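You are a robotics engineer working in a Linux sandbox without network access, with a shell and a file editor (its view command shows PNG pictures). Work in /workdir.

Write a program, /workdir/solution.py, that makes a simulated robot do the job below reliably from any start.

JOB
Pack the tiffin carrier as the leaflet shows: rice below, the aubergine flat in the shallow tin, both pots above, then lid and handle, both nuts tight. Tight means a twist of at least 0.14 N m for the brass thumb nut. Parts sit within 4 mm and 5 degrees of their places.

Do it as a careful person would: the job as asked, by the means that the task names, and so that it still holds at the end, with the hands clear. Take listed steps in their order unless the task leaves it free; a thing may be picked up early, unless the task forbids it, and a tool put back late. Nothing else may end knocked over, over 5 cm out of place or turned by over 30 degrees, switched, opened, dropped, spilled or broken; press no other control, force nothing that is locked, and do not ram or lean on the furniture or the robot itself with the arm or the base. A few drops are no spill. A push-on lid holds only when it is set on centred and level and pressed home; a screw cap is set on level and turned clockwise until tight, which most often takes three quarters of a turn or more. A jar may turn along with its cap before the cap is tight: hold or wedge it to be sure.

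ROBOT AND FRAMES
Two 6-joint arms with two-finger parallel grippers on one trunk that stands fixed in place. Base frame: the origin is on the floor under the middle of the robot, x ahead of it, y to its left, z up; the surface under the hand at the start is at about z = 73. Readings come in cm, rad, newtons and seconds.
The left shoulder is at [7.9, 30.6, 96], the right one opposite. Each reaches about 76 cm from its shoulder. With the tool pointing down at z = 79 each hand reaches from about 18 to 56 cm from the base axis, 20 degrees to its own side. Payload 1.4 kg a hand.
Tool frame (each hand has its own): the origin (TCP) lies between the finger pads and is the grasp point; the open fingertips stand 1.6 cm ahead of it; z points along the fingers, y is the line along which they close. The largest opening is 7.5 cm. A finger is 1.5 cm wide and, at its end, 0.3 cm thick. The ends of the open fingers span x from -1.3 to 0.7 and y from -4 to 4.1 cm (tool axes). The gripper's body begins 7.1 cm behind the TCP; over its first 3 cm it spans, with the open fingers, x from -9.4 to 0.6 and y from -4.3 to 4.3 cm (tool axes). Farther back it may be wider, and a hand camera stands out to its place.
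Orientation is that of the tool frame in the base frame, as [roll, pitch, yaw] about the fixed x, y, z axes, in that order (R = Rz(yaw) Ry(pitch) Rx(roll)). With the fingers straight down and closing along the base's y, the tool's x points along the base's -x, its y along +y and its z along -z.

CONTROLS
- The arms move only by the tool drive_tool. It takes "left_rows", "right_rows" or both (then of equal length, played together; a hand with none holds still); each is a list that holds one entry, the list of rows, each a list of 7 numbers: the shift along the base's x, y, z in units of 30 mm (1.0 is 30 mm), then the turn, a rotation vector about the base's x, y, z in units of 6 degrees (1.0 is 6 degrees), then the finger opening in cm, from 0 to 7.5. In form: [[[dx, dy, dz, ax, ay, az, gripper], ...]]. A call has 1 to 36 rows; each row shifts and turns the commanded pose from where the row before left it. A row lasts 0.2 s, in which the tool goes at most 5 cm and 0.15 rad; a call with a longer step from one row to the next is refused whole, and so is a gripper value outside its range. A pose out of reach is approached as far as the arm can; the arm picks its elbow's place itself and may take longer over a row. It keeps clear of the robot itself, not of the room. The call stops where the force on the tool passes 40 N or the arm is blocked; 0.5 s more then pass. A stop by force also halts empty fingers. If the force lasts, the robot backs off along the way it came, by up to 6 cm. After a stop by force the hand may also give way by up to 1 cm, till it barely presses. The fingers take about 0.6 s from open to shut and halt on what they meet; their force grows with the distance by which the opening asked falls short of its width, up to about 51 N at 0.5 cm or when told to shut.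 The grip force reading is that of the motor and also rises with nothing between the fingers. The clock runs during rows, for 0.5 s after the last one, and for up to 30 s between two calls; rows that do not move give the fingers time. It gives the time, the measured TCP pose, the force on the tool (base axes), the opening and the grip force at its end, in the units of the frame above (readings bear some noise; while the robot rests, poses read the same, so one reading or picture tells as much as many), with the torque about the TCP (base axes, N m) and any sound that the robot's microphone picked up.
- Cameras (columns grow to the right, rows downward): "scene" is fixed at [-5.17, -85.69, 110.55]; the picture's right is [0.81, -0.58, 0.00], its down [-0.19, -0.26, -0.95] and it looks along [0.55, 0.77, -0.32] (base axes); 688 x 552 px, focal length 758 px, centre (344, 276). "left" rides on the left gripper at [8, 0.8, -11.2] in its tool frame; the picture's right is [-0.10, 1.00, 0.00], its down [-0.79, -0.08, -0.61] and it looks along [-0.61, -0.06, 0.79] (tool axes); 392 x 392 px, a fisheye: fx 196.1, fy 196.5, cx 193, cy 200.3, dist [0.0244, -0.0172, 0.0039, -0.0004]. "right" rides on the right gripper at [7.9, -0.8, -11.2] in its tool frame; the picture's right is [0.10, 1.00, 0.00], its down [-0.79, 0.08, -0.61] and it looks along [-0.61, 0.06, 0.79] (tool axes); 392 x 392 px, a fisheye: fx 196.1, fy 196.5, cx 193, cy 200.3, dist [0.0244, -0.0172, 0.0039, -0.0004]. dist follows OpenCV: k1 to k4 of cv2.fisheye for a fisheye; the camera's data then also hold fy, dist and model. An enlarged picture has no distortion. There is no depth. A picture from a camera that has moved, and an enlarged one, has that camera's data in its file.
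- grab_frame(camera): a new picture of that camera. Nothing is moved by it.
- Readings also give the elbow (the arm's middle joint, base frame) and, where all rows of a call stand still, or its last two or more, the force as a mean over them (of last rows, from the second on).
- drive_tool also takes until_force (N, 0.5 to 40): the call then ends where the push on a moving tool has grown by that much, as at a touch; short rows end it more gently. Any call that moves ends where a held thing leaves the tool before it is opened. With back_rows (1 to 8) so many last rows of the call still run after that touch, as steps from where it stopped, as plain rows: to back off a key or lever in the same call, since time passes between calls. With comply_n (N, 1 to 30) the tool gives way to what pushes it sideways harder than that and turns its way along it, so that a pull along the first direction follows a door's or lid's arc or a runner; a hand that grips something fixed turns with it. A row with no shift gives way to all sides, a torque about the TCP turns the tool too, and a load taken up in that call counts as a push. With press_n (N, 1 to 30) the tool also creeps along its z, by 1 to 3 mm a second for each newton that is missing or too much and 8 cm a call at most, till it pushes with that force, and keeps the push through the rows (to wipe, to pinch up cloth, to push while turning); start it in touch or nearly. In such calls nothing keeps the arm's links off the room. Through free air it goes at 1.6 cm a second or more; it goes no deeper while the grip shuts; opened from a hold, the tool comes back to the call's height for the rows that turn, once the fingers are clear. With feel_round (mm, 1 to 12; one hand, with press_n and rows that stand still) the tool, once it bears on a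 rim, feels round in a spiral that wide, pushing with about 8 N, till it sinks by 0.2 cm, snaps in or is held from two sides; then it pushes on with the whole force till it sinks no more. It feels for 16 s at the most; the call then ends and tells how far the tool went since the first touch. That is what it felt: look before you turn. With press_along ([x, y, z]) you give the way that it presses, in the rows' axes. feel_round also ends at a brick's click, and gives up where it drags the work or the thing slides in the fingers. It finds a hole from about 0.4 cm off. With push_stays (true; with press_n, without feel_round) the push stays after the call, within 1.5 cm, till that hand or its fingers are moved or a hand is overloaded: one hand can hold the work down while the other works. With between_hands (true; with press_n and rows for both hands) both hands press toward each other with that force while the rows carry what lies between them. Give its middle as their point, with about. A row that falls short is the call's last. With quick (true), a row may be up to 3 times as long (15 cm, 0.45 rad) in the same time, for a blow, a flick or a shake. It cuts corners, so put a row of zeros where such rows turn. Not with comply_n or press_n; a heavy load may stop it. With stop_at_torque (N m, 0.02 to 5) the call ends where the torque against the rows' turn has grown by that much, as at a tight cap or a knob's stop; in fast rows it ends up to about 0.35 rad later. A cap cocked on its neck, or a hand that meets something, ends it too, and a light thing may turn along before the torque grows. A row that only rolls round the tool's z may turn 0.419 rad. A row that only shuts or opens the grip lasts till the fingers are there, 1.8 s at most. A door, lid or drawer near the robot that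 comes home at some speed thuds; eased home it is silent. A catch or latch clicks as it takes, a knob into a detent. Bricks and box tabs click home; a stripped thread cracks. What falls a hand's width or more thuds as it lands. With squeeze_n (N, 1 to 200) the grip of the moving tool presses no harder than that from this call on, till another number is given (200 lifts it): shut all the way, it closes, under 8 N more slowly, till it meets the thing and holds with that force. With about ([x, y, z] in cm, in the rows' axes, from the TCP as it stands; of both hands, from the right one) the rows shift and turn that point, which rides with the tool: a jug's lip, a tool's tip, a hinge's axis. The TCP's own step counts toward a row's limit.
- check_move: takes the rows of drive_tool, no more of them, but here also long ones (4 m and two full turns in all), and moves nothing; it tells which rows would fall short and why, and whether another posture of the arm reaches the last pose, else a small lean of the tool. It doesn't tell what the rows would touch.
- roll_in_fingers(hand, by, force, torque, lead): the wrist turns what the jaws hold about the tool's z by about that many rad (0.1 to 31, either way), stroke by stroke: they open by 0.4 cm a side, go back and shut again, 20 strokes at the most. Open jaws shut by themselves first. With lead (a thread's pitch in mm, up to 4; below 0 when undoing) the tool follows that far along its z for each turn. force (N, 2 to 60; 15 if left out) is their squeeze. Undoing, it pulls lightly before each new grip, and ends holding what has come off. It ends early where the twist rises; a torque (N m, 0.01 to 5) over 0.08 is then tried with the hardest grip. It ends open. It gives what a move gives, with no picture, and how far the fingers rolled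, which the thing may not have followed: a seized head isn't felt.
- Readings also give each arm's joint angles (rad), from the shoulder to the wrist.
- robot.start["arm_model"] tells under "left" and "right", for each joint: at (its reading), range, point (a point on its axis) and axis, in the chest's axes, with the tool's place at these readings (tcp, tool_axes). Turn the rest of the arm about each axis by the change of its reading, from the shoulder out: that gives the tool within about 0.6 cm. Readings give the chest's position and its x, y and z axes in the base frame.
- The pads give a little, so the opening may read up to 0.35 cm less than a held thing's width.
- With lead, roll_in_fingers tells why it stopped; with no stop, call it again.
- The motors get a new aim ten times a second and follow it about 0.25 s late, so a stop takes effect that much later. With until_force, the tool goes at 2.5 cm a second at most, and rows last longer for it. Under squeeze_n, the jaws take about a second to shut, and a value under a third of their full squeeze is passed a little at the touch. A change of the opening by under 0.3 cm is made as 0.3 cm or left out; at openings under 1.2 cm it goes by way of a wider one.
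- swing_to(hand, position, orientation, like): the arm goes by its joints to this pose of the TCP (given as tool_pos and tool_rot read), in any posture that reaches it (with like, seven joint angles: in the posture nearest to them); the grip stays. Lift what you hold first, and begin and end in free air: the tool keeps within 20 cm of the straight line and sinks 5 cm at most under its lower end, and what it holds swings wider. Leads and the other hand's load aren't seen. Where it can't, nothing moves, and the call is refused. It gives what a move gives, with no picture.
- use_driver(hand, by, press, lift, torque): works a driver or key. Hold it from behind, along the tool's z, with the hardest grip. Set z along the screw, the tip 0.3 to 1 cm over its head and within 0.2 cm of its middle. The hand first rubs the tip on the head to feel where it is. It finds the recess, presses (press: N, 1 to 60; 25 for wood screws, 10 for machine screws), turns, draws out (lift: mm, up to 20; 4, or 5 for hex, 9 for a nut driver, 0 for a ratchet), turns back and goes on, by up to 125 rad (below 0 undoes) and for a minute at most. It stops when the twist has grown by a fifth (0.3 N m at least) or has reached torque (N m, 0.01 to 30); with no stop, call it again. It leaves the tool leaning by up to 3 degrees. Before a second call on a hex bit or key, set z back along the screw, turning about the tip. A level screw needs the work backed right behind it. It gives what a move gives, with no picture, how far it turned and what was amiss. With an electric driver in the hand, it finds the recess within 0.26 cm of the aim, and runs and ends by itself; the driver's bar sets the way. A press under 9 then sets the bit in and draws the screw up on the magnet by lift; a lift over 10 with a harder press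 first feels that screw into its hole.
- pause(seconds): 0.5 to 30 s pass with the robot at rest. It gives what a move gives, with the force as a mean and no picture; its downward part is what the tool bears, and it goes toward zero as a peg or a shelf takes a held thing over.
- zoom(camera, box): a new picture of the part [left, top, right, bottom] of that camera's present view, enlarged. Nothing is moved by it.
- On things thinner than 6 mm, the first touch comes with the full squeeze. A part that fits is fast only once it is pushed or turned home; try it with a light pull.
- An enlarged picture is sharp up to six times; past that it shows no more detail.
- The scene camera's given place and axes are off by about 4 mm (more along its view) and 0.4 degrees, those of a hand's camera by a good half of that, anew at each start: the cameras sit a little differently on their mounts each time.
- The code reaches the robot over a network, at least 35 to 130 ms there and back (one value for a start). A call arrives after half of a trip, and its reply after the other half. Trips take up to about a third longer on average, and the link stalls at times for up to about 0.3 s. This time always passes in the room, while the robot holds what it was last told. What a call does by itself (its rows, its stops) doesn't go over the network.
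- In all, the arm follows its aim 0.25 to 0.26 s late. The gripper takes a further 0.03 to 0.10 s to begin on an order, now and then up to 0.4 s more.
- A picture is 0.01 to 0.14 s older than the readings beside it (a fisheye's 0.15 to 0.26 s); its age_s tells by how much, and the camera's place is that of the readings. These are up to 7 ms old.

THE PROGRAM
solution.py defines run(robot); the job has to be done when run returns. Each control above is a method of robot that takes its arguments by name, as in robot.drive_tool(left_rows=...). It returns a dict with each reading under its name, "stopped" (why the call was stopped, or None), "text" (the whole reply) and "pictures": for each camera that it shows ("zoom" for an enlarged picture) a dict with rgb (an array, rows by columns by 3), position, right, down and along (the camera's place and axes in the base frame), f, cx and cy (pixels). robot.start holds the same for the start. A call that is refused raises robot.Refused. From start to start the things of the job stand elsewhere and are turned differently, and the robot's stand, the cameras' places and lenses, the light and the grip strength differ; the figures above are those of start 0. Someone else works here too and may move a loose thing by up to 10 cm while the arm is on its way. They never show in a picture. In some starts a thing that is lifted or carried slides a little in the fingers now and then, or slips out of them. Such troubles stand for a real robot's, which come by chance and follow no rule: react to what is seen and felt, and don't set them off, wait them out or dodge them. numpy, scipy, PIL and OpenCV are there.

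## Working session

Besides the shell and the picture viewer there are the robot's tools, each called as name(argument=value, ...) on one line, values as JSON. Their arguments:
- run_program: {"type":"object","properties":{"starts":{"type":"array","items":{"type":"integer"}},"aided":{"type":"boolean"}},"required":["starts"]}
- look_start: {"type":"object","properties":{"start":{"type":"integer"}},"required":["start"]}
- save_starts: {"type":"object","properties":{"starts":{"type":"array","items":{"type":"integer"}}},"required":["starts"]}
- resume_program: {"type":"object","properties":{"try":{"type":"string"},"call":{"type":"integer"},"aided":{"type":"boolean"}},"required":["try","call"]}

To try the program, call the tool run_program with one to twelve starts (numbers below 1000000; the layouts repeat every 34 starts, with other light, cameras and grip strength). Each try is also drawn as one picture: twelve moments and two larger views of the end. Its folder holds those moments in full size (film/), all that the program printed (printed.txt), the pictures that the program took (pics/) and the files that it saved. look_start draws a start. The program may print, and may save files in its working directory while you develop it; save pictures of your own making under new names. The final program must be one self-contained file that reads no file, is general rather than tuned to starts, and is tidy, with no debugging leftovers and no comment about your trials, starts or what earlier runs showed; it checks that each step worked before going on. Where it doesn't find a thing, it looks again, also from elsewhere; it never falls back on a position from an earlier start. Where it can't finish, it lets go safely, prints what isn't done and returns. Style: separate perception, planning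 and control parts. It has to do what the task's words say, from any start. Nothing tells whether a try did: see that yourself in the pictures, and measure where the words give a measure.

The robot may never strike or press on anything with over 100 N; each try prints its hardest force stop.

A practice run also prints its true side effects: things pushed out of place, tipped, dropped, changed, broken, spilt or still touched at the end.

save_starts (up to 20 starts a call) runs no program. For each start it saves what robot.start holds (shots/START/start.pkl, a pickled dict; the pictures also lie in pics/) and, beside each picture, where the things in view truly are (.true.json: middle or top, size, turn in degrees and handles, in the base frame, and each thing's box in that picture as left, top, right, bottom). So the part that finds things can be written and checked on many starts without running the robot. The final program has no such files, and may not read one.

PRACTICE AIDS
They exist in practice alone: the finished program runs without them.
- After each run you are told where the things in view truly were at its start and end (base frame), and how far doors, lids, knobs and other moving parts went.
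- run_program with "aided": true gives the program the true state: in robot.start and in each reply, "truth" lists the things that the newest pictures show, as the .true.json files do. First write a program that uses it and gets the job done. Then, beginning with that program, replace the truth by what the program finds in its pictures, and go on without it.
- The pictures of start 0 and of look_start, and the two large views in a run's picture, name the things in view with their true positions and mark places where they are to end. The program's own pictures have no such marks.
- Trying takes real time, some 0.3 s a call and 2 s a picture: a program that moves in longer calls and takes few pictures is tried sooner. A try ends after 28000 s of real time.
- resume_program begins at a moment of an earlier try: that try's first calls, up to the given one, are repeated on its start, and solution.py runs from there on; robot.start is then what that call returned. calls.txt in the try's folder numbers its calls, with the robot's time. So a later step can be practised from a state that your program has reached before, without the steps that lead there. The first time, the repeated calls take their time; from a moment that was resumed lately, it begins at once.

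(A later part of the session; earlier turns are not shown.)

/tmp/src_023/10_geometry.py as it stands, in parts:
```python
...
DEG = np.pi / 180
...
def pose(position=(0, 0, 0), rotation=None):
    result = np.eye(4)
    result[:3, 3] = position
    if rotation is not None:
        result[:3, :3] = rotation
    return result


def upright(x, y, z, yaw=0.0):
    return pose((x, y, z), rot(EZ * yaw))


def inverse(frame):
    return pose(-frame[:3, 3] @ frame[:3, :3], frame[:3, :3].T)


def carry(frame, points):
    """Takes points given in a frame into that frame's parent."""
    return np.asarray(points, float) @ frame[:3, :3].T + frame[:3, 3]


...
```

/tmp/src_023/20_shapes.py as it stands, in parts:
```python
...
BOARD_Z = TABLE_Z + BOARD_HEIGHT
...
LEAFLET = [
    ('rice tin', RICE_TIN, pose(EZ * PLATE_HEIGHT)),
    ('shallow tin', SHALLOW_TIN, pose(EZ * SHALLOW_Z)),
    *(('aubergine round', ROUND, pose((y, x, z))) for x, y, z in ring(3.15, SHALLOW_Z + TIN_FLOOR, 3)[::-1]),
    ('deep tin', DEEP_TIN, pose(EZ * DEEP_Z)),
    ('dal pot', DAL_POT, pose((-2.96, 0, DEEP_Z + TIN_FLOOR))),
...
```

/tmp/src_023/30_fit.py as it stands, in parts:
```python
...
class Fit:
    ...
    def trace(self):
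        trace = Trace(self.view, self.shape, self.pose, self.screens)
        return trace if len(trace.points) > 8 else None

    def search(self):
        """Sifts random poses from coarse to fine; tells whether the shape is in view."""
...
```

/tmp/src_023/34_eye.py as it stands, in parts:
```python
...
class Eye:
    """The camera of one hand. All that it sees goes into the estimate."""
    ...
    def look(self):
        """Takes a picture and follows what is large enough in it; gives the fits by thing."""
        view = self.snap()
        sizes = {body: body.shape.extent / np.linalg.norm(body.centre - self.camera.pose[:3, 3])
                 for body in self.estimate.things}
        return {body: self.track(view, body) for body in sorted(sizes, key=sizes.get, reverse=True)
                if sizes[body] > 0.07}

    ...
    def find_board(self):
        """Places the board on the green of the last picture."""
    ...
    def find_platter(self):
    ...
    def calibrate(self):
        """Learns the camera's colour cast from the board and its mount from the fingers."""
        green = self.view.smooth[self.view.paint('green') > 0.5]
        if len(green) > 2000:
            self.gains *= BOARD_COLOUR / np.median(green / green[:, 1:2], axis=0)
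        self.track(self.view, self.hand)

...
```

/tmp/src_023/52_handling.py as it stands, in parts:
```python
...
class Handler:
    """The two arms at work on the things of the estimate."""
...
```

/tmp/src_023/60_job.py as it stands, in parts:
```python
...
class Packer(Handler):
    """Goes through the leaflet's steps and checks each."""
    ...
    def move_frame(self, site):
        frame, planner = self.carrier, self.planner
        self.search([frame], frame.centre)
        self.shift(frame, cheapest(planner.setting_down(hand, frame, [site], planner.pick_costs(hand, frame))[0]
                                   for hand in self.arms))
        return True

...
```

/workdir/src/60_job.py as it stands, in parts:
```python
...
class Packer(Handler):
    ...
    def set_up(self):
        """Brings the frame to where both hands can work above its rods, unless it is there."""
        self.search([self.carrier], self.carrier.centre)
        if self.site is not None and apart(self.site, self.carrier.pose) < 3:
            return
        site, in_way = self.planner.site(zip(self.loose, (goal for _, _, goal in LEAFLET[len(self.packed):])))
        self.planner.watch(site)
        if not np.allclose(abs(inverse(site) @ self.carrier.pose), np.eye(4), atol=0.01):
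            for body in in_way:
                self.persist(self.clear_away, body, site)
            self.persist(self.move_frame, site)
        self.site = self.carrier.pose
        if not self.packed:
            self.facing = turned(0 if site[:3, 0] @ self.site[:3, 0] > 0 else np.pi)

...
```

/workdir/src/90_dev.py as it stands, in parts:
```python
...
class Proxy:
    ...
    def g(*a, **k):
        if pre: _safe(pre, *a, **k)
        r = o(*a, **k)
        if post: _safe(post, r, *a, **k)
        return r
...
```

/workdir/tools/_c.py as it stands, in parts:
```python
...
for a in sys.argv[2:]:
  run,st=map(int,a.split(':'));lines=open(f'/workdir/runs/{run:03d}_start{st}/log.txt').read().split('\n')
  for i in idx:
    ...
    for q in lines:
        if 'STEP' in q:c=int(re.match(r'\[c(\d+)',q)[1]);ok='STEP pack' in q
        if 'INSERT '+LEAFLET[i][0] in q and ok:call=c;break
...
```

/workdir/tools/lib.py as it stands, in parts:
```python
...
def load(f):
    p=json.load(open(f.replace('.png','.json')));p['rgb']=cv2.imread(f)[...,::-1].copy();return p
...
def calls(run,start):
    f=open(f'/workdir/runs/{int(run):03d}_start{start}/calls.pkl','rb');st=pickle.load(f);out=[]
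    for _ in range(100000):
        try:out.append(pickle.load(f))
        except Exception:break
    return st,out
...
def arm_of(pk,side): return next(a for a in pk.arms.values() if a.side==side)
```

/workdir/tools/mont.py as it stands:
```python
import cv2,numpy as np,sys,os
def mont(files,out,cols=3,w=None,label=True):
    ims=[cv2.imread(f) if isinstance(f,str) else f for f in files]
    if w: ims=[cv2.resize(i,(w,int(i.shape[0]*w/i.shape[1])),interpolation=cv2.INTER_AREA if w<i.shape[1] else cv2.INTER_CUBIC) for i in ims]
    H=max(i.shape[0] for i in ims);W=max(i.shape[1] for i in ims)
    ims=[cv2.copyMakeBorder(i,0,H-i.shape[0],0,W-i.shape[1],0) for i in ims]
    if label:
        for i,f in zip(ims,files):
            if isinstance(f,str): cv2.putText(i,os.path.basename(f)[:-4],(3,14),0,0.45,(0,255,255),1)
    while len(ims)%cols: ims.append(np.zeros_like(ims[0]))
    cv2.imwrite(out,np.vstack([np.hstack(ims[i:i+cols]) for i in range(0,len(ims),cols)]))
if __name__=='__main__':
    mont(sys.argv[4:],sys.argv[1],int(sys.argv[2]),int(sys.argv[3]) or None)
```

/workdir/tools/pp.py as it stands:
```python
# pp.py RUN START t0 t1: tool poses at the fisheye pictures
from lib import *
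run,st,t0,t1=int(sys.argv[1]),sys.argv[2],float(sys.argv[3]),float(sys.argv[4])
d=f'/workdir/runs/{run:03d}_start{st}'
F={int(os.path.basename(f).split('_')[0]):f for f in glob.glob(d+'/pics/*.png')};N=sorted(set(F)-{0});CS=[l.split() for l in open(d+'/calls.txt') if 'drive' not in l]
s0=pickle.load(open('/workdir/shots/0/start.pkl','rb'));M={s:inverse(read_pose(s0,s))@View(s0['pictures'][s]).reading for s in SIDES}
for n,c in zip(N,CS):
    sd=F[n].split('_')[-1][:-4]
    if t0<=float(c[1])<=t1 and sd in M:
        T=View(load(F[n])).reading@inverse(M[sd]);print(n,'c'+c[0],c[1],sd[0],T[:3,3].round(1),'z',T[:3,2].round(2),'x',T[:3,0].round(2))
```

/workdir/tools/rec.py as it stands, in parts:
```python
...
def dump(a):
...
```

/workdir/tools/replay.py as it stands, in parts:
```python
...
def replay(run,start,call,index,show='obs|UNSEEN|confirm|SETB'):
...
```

View /workdir/pics/m.jpg

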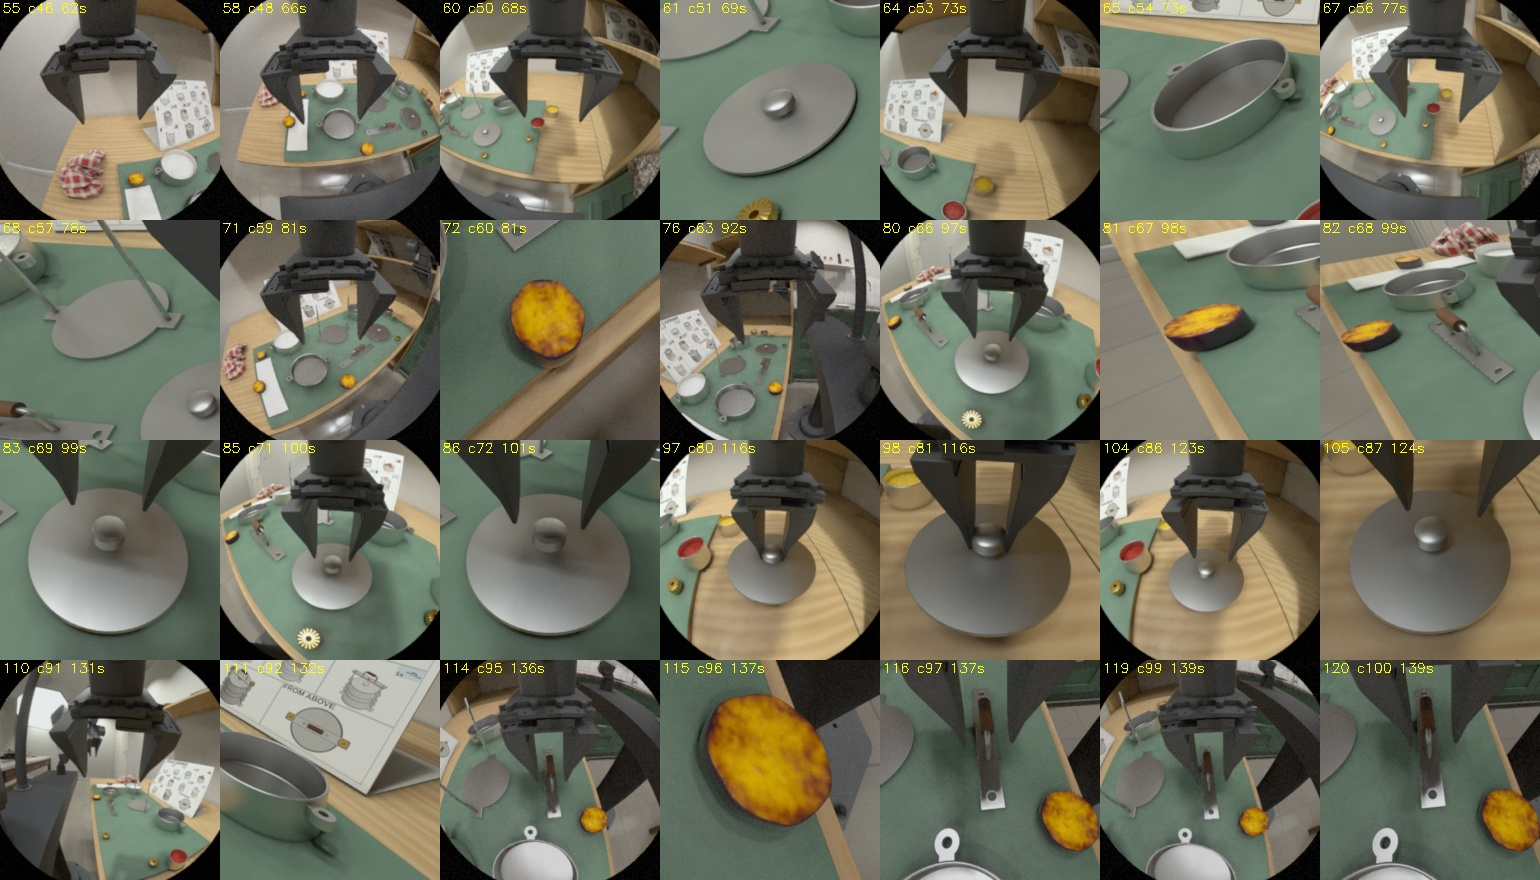

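```bash
cd /workdir/tools && cat > bear.py <<'EOF'
# bear.py SEEDS RUN:START..: the first six looks with several search seeds
from lib import *
_rng=np.random.default_rng
class Feed:
    def __init__(s,run,st):
        d=f'/workdir/runs/{run:03d}_start{st}'
        s.start=pickle.load(open(d+'/calls.pkl' if os.path.exists(d+'/calls.pkl') else f'/workdir/shots/{st}/start.pkl','rb'))
        s.f=[f for f in sorted(glob.glob(d+'/pics/*.png'),key=lambda f:int(os.path.basename(f).split('_')[0])) if 'zoom' not in f and '000_' not in f];s.i=0
    def grab_frame(s,camera):return {'pictures':{camera:load(s.f[s.i])}}
def bear(run,st,seed,n=6):
    np.random.default_rng=lambda _:_rng(seed);r=Feed(run,st);pk=Packer(r);E=pk.estimate;q=[]
    for r.i in range(n):
        e=arm_of(pk,r.f[r.i].split('_')[-1][:-4]).eye;f=e.look().get(E.board);q.append(round(100*f.quality) if f else 0)
        if r.i<6:
            e.calibrate()
            if E.board.known:e.find_platter()
            else:e.find_board()
    return q,np.concatenate([(inverse(E.board.pose)@a.eye.camera.pose)[:3,3] for a in pk.arms.values()]),pk
if __name__=='__main__':
  for a in sys.argv[2:]:
    R=[bear(*map(int,a.split(':')),k,int(os.environ.get('N',6))) for k in range(int(sys.argv[1]))];m=np.median([r[1] for r in R],0)
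    if os.environ.get('V'):
        for q,x,pk in R:print(q,x,pk.estimate.board.pose[:2,3])
    print(a,R[0][0],[round(abs(r[1]-m).max(),1).item() for r in R],flush=True)
EOF
(cd ..; python3 - <<'EOF'
import re
for s in (2012,2036):
    L=[l.split() for l in open(f'runs/023_start{s}/calls.txt') if l[0].isdigit()]
    print(s,len(L),L[-1])
EOF
) ; V=1 N=8 timeout 200 python3 bear.py 10 23:2033; cd ..; W=200 python3 tools/pm.py 23 2012 555 615; cp pics/m.jpg pics/m2.jpg
```

```text
2012 554 ['554', '730.7', 's', 'grab_frame']
2036 607 ['607', '850.6', 's', 'grab_frame']
[0, 76, 74, 55, 53, 47, 68, 66] [-26.89  24.27  38.53 -26.86 -37.64  37.96] [45.87  6.16]
[0, 76, 76, 68, 47, 56, 71, 69] [-27.    23.94  38.45 -27.   -42.91  37.25] [45.44  8.17]
[0, 76, 75, 66, 83, 69, 69, 68] [-26.95  23.97  38.46 -27.28 -41.1   37.4 ] [45.7   7.83]
[0, 76, 74, 66, 84, 69, 70, 69] [-26.94  24.15  38.5  -27.27 -41.11  37.46] [45.68  7.78]
[0, 76, 76, 66, 84, 69, 67, 68] [-26.95  23.97  38.46 -27.26 -41.1   37.43] [45.7   7.82]
[0, 76, 74, 65, 84, 69, 69, 68] [-26.93  24.15  38.51 -27.27 -41.11  37.47] [45.71  7.76]
[0, 76, 76, 69, 47, 56, 71, 69] [-27.    23.95  38.44 -26.98 -42.89  37.31] [45.45  8.16]
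[0, 76, 76, 65, 84, 69, 69, 68] [-26.95  23.97  38.47 -27.26 -41.1   37.41] [45.71  7.82]
[0, 76, 75, 65, 83, 69, 68, 68] [-26.94  23.97  38.47 -27.27 -41.1   37.42] [45.71  7.83]
[0, 76, 76, 65, 83, 69, 68, 68] [-26.94  23.97  38.47 -27.25 -41.11  37.43] [45.71  7.83]
23:2033 [0, 76, 74, 55, 53, 47, 68, 66] [3.5, 1.8, 0.0, 0.2, 0.0, 0.2, 1.8, 0.0, 0.0, 0.0]
26
```

View /workdir/runs/023_start2012/film.png

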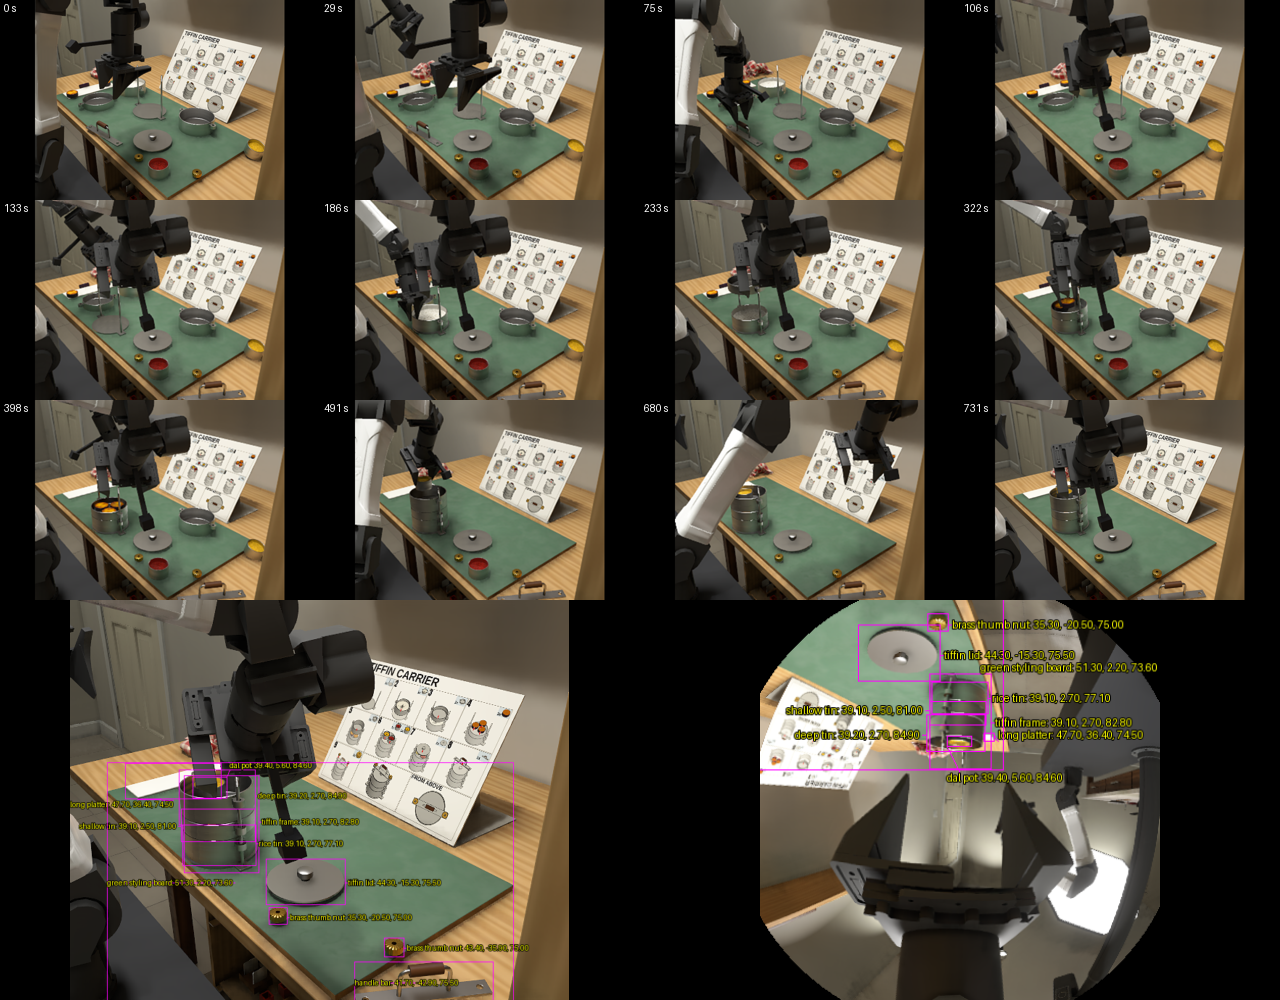

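```bash
cd /workdir; W=220 python3 tools/pm.py 23 2012 500 560; cp pics/m.jpg pics/m2.jpg; cd tools;  python3 pp.py 23 2012 500 560 | cut -c1-90; python3 pp.py 23 2036 520 640 | cut -c1-90;  awk '$2>505 && $2<545 {printf "%s:%s:%s ", $1,$2,substr($4,1,1)}' ../runs/023_start2012/calls.txt; cd ..;  W=220 python3 tools/pm.py 23 2036 545 640; grep -h "left the tool" runs/0{15,17,18,22}_*/log.txt -B6 -A3 | grep "PICK\|left the tool\|SOUND\|INSERT" | grep -v SETBACK | cut -c1-110
```

```text
17
456 c414 502.8 r [39.   6.3 87. ] z [ 0.03  0.53 -0.85] x [ 0.05 -0.85 -0.53]
464 c422 511.9 r [39.5  6.8 95.4] z [ 0.04  0.54 -0.84] x [ 0.05 -0.84 -0.54]
470 c427 518.1 r [ 36.2 -28.7  81.8] z [ 0.08  0.15 -0.99] x [-0.19 -0.97 -0.16]
473 c430 520.5 r [ 36.4 -28.5  79.9] z [ 0.08  0.15 -0.99] x [-0.19 -0.97 -0.16]
486 c443 541.7 r [ 28.1 -15.3  99.8] z [ 0.27  0.13 -0.95] x [-0.79 -0.54 -0.3 ]
488 c445 544.2 r [34.1 -9.5 99.5] z [ 0.27  0.13 -0.95] x [-0.79 -0.53 -0.3 ]
491 c447 547.5 r [ 45.8 -27.8  99.5] z [ 0.48  0.22 -0.85] x [-0.71 -0.47 -0.52]
493 c449 550.6 r [ 34.9 -40.3  99.5] z [ 0.31 -0.04 -0.95] x [-0.95 -0.09 -0.3 ]
495 c451 554.7 r [ 28.8 -25.5  99.1] z [ 0.3   0.73 -0.62] x [-0.15 -0.61 -0.78]
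497 c453 558.4 l [45.9  4.  99.3] z [ 0.44 -0.27 -0.86] x [-0.75  0.42 -0.51]
429 c387 523.5 l [33.7  5.2 78.6] z [-0.29 -0.45 -0.85] x [-0.37 -0.76  0.53]
435 c393 531.0 l [33.8  4.8 80.3] z [-0.29 -0.46 -0.84] x [-0.36 -0.76  0.54]
441 c398 540.3 l [26.  19.4 99.8] z [ 0.13 -0.81 -0.57] x [-0.17  0.55 -0.82]
443 c400 545.1 r [31.7  5.7 81.7] z [ 0.3  0.3 -0.9] x [-0.8  -0.43 -0.41]
446 c403 547.4 r [32.3  5.6 79.2] z [ 0.31  0.3  -0.9 ] x [-0.81 -0.42 -0.41]
454 c411 560.9 r [33.1 -7.7 95.3] z [ 0.2   0.4  -0.89] x [-0.46 -0.76 -0.45]
460 c417 566.6 r [32.5 -7.4 86.3] z [ 0.17  0.41 -0.9 ] x [-0.46 -0.77 -0.44]
470 c426 575.3 r [32.7 -7.4 85.7] z [ 0.17  0.41 -0.9 ] x [-0.46 -0.77 -0.44]
477 c433 581.7 r [32.3 -7.5 83.3] z [ 0.16  0.4  -0.9 ] x [-0.46 -0.78 -0.43]
486 c442 591.8 r [32.9 -7.5 94.9] z [ 0.16  0.41 -0.9 ] x [-0.46 -0.77 -0.44]
491 c447 598.2 r [ 51.9 -28.5  83.3] z [ 0.26  0.08 -0.96] x [-0.97  0.   -0.26]
495 c450 600.6 r [ 51.7 -28.6  82. ] z [ 0.25  0.08 -0.97] x [-0.97  0.   -0.25]
504 c459 616.5 r [ 28.2 -15.3  97.7] z [ 0.18 -0.01 -0.98] x [-0.85  0.5  -0.16]
510 c465 622.0 r [ 28.4 -15.   94. ] z [ 0.18 -0.02 -0.98] x [-0.87  0.47 -0.17]
519 c474 630.4 r [ 28.4 -15.   93.3] z [ 0.18 -0.03 -0.98] x [-0.87  0.45 -0.18]
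526 c480 636.1 r [ 28.5 -15.   91.9] z [ 0.18 -0.03 -0.98] x [-0.87  0.45 -0.17]
530 c484 639.2 r [ 28.5 -15.   88.2] z [ 0.18 -0.03 -0.98] x [-0.87  0.46 -0.18]
417:505.1:d 418:506.3:d 419:508.1:d 420:509.2:d 421:511.8:d 422:511.9:g 423:512.3:z 424:512.5:z 425:514.1:d 426:518.0:d 427:518.1:g 428:518.5:z 429:520.4:d 430:520.5:g 431:520.8:z 432:522.1:d 433:524.1:d 434:525.3:d 435:526.5:d 436:528.7:d 437:530.7:d 438:533.9:d 439:535.1:d 440:537.3:d 441:540.4:d 442:541.6:d 443:541.7:g 444:544.1:d 445:544.2:g 38
[c77 p48 t108 w204 u26] STOPPED drive_tool stopped in row 12 (left hand): the held thing left the tool; the co
[c519 p234 t599 w1233 u66] INSERT handle left [34.2  6.9 94. ] hd60 ln0 room0.50
[c520 p234 t601 w1237 u66] STOPPED drive_tool stopped in row 7 (left hand): the held thing left the tool; the 
[c473 p219 t605 w1435 u77] INSERT chutney pot right [31.6 -4.9 85.9] hd-31 ln-1 room0.59
[c474 p219 t609 w1440 u77] STOPPED drive_tool stopped in row 10 (right hand): the held thing left the tool; th
[c474 p219 t609 w1440 u77] SOUND ['heard: thud']
[c65 p38 t107 w257 u32] STOPPED drive_tool stopped in row 14 (left hand): the held thing left the tool; the co
[c203 p125 t237 w654 u46] INSERT shallow tin left [34.5  1.8 82. ] hd-34 ln11 room0.88
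[c204 p125 t240 w659 u47] STOPPED drive_tool stopped in row 6 (left hand): the held thing left the tool; the c
[c728 p358 t942 w2272 u105] STOPPED drive_tool stopped in row 7 (left hand): the held thing left the tool; the
[c829 p379 t1086 w2713 u111] STOPPED drive_tool stopped in row 1 (left hand): the held thing left the tool; th
[c719 p299 t948 w2254 u96] STOPPED drive_tool stopped in row 4 (right hand): the held thing left the tool; the
[c527 p239 t647 w1611 u82] INSERT handle left [36.2  7.1 93.9] hd62 ln19 room0.28
[c528 p239 t650 w1617 u82] STOPPED drive_tool stopped in row 10 (left hand): the held thing left the tool; the
[c436 p199 t527 w1080 u59] STOPPED drive_tool stopped in row 7 (right hand): the held thing left the tool; the
[c866 p344 t1042 w2229 u99] STOPPED drive_tool stopped in row 7 (right hand): the held thing left the tool; th
```

View /workdir/pics/m2.jpg

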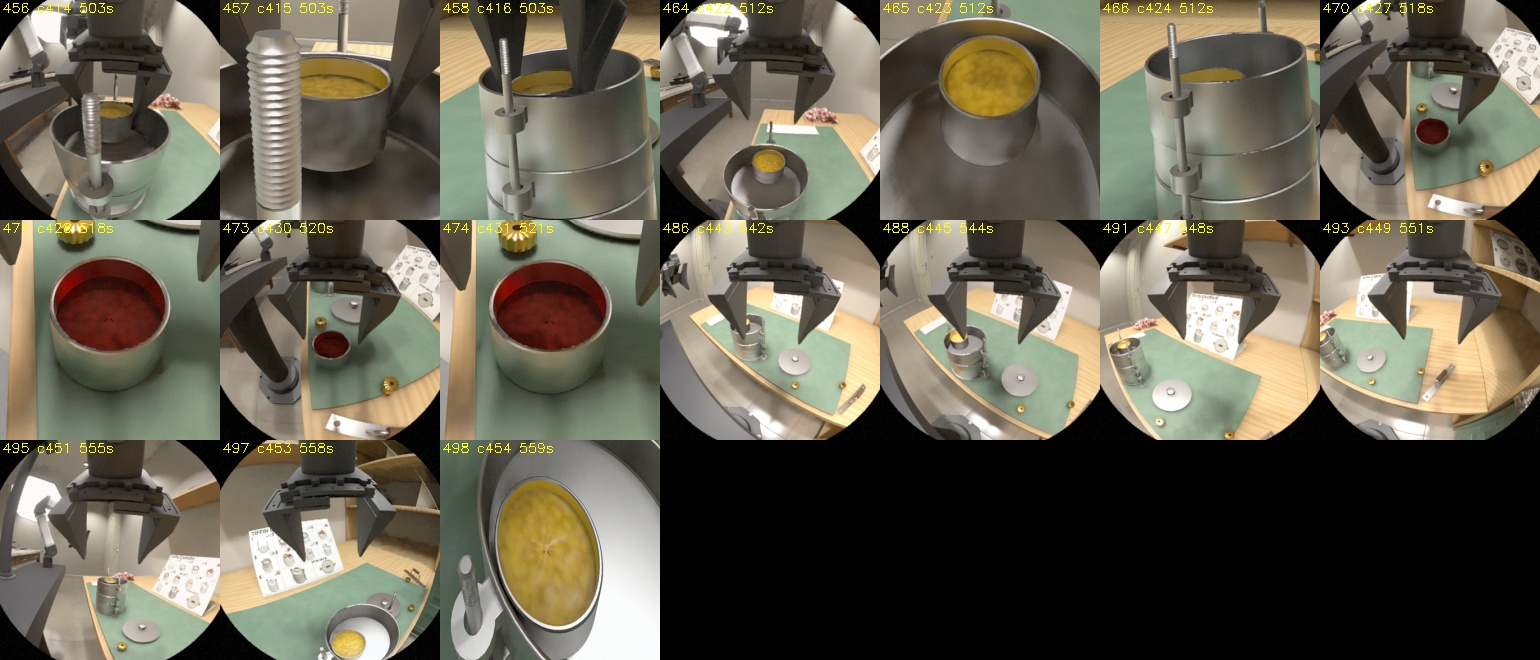

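View /workdir/pics/m.jpg

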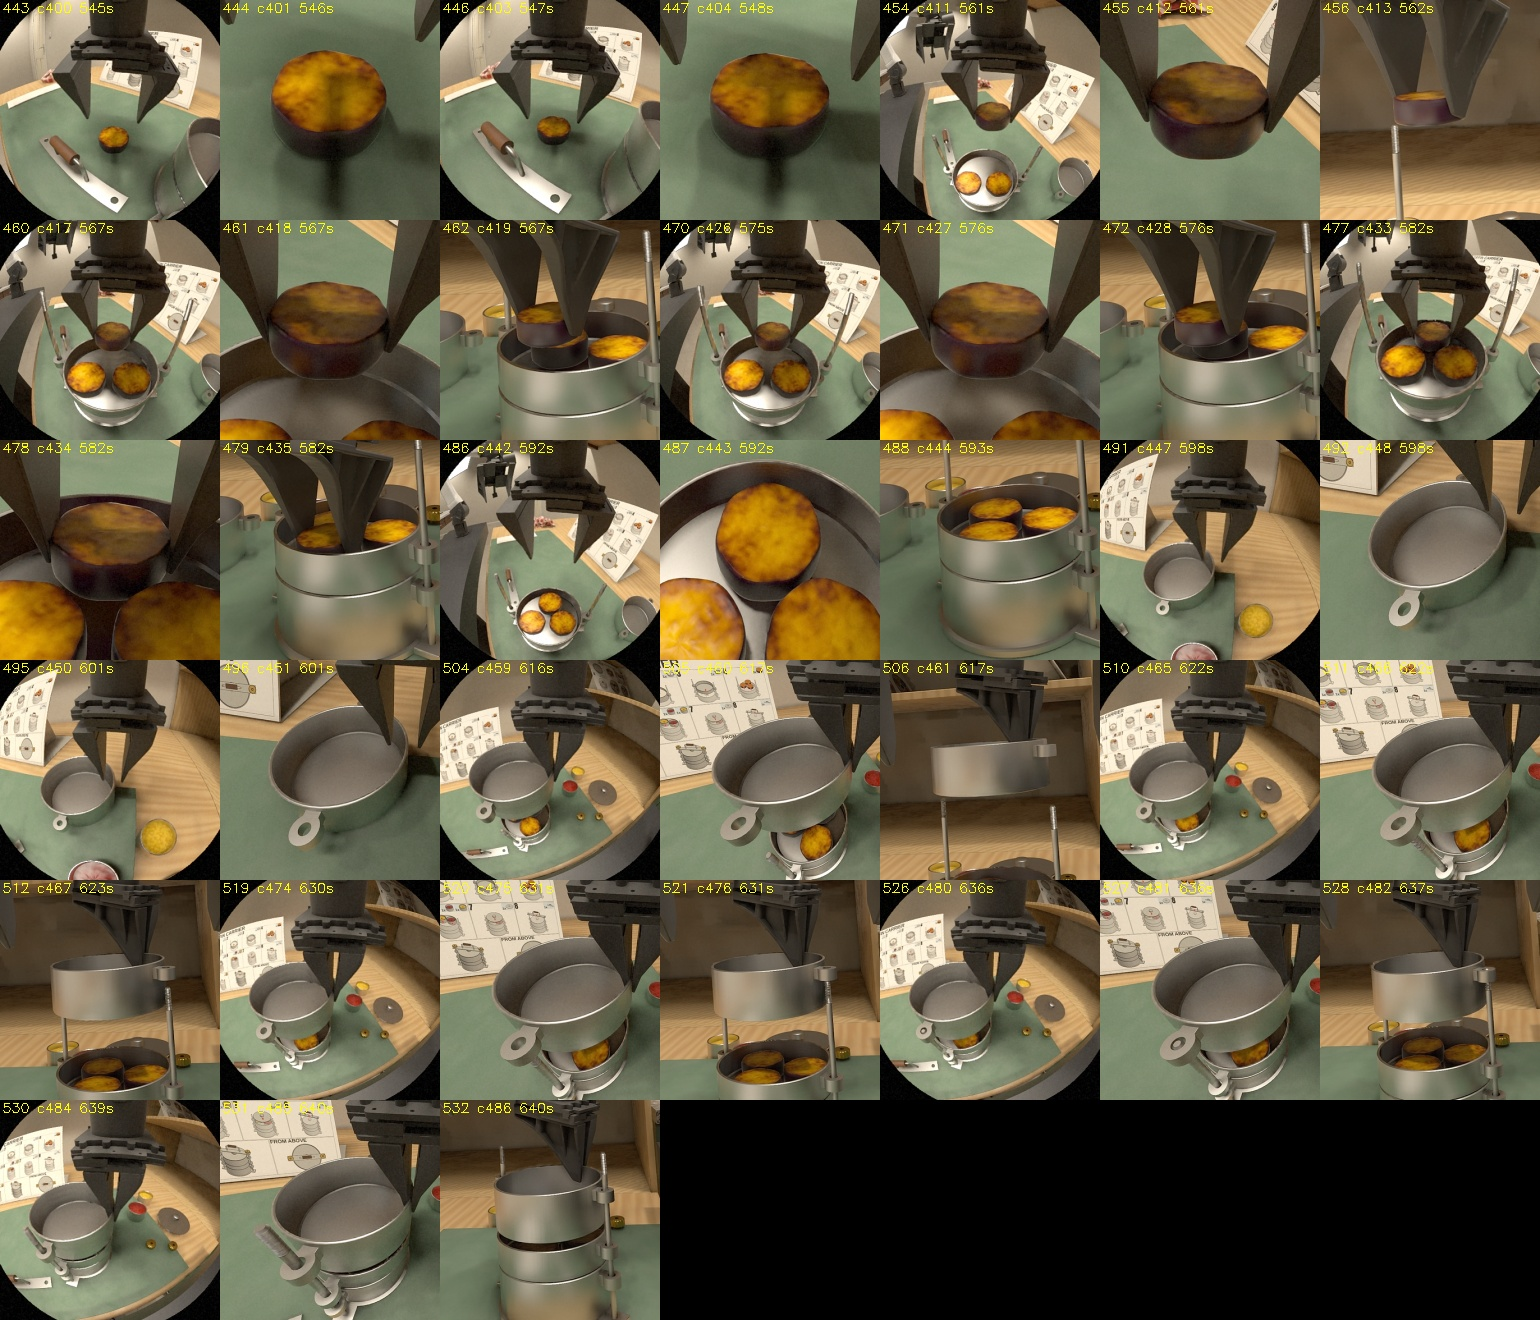

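```bash
cd /workdir
W=260 C=6 python3 tools/pm.py 23 2036 670 715 | tail -n 1; cd tools; python3 pp.py 23 2036 650 715 | cut -c1-60; cat > _d.py <<'EOF'
from replay import *
import contextlib
R=[];cur=[]
ot=Eye.track
def tr(e,v,b,*a):
    f=ot(e,v,b,*a)
    if getattr(b,'name','')=='frame':
        t=f.trace();cur.append((e.hand.side,f.quality,f.at_rods,f.share,int((abs(t.points[:,0])>6.7).sum()) if t else 0,f.good))
    return f
Eye.track=tr
oo=Handler.observe
def ob(s,a,b):
    cur.clear();r=oo(s,a,b)
    if len(cur)==3:R.append((KEY,list(cur)))
    return r
Handler.observe=ob
for a in sys.argv[2:]:
  run,st=map(int,a.split(':'));lines=open(f'/workdir/runs/{run:03d}_start{st}/log.txt').read().split('\n')
  for i in (0,1,2,5,6,8,9):
    call=None;KEY=(st,i)
    for q in lines:
        if 'STEP' in q:c=int(re.match(r'\[c(\d+)',q)[1]);ok='STEP pack' in q or 'move_frame' in q
        if 'INSERT '+LEAFLET[i][0] in q and ok:call=c;break
    if call is None:continue
    with contextlib.redirect_stdout(io.StringIO()):
        try:
            if i==0:Packer.set_up=lambda s:s.site is None and (s.move_frame(SITE(lines)),setattr(s,'site',s.carrier.pose))
            replay(run,st,call,i) if i else (globals().__setitem__('SITE',lambda L:next(upright(float(g[1]),float(g[2]),BOARD_Z,float(g[3])*DEG) for q in L if (g:=re.search(r'SITE \(array\(\[ *(\S+?) *, *(\S+?) *\]\), (-?\d+)',q)))),replay(run,st,call,i))
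        except Exception as e:print(repr(e),file=sys.stderr)
pickle.dump(R,open(sys.argv[1],'wb'))
EOF
(timeout 200 python3 _d.py /tmp/r0.pkl 22:102 22:106 22:114 22:115 22:118 &) ; timeout 200 python3 _d.py /tmp/r1.pkl 22:120 22:127 22:135 22:1037 22:1055; sleep 4; python3 - <<'EOF'
import pickle,numpy as np
np.set_printoptions(precision=2,suppress=True,linewidth=200)
R=pickle.load(open('/tmp/r0.pkl','rb'))+pickle.load(open('/tmp/r1.pkl','rb'))
for i in (0,1,2,5,6,8,9):
    A=np.array([[x[1:] for x in c] for k,c in R if k[1]==i],float)
    if len(A):print(i,len(A),'own q',np.percentile(A[:,0,0],[0,5,50]),'rods',np.percentile(A[:,:2,1].max(1),[0,5,50]),'| side q',np.percentile(A[:,2,0],[0,5,50]),'rods',np.percentile(A[:,2,1],[0,5,50]),'n',np.percentile(A[:,2,3],[0,5,50]),'bad',(A[:,2,4]==0).sum())
EOF
```

```text
11
542 c496 653.0 r [ 45.1 -36.4  81.4] z [ 0.07  0.03 -1.  ] x
545 c499 654.7 r [ 45.5 -36.5  79.6] z [ 0.07  0.03 -1.  ] x
562 c515 681.2 r [ 34.5 -20.9 100.3] z [ 0.29  0.07 -0.95] x
564 c517 684.1 r [ 34.6 -20.9 100. ] z [ 0.26  0.21 -0.94] x
566 c519 687.1 r [ 41.  -33.5 100.4] z [ 0.58  0.07 -0.81] x
569 c522 691.4 r [ 23.6 -33.8 100.1] z [ 0.21 -0.19 -0.96] x
571 c524 696.6 r [ 46.3 -15.2 100.8] z [ 0.31  0.51 -0.8 ] x
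573 c526 700.1 r [ 21.1  -8.1 100. ] z [ 0.09  0.33 -0.94] x
576 c528 703.4 r [ 27.1 -28.6 100.5] z [ 0.28  0.68 -0.68] x
578 c530 706.8 l [28.2 10.4 99.5] z [ 0.43 -0.27 -0.86] x [-
580 c532 710.1 l [45.9 23.  99.6] z [ 0.45 -0.25 -0.86] x [-
582 c534 713.5 l [21.9 21.9 99.2] z [ 0.09 -0.24 -0.97] x [-
0 54 own q [0.62 0.63 0.76] rods [0.61 0.64 0.75] | side q [0.6  0.62 0.75] rods [0.63 0.63 0.74] n [ 73.    75.95 104.  ] bad 0
1 59 own q [0.54 0.57 0.68] rods [0.57 0.61 0.74] | side q [0.49 0.55 0.74] rods [0.46 0.51 0.73] n [ 73.   84.8 135. ] bad 0
2 25 own q [0.59 0.61 0.66] rods [0.6  0.66 0.74] | side q [0.53 0.57 0.75] rods [0.52 0.53 0.73] n [25.  28.4 97. ] bad 0
5 60 own q [0.57 0.58 0.66] rods [0.51 0.58 0.7 ] | side q [0.46 0.55 0.6 ] rods [0.4  0.48 0.63] n [ 80.    88.95 122.5 ] bad 0
6 29 own q [0.61 0.61 0.69] rods [0.41 0.51 0.66] | side q [0.54 0.56 0.65] rods [0.44 0.48 0.59] n [23.  24.4 75. ] bad 0
8 36 own q [0.4  0.48 0.63] rods [0.44 0.51 0.65] | side q [0.44 0.45 0.57] rods [0.28 0.34 0.54] n [ 72.    77.75 128.5 ] bad 0
9 58 own q [0.6  0.62 0.78] rods [0.   0.   0.43] | side q [0.44 0.46 0.55] rods [0.3  0.34 0.47] n [ 78.    85.85 100.5 ] bad 0
```

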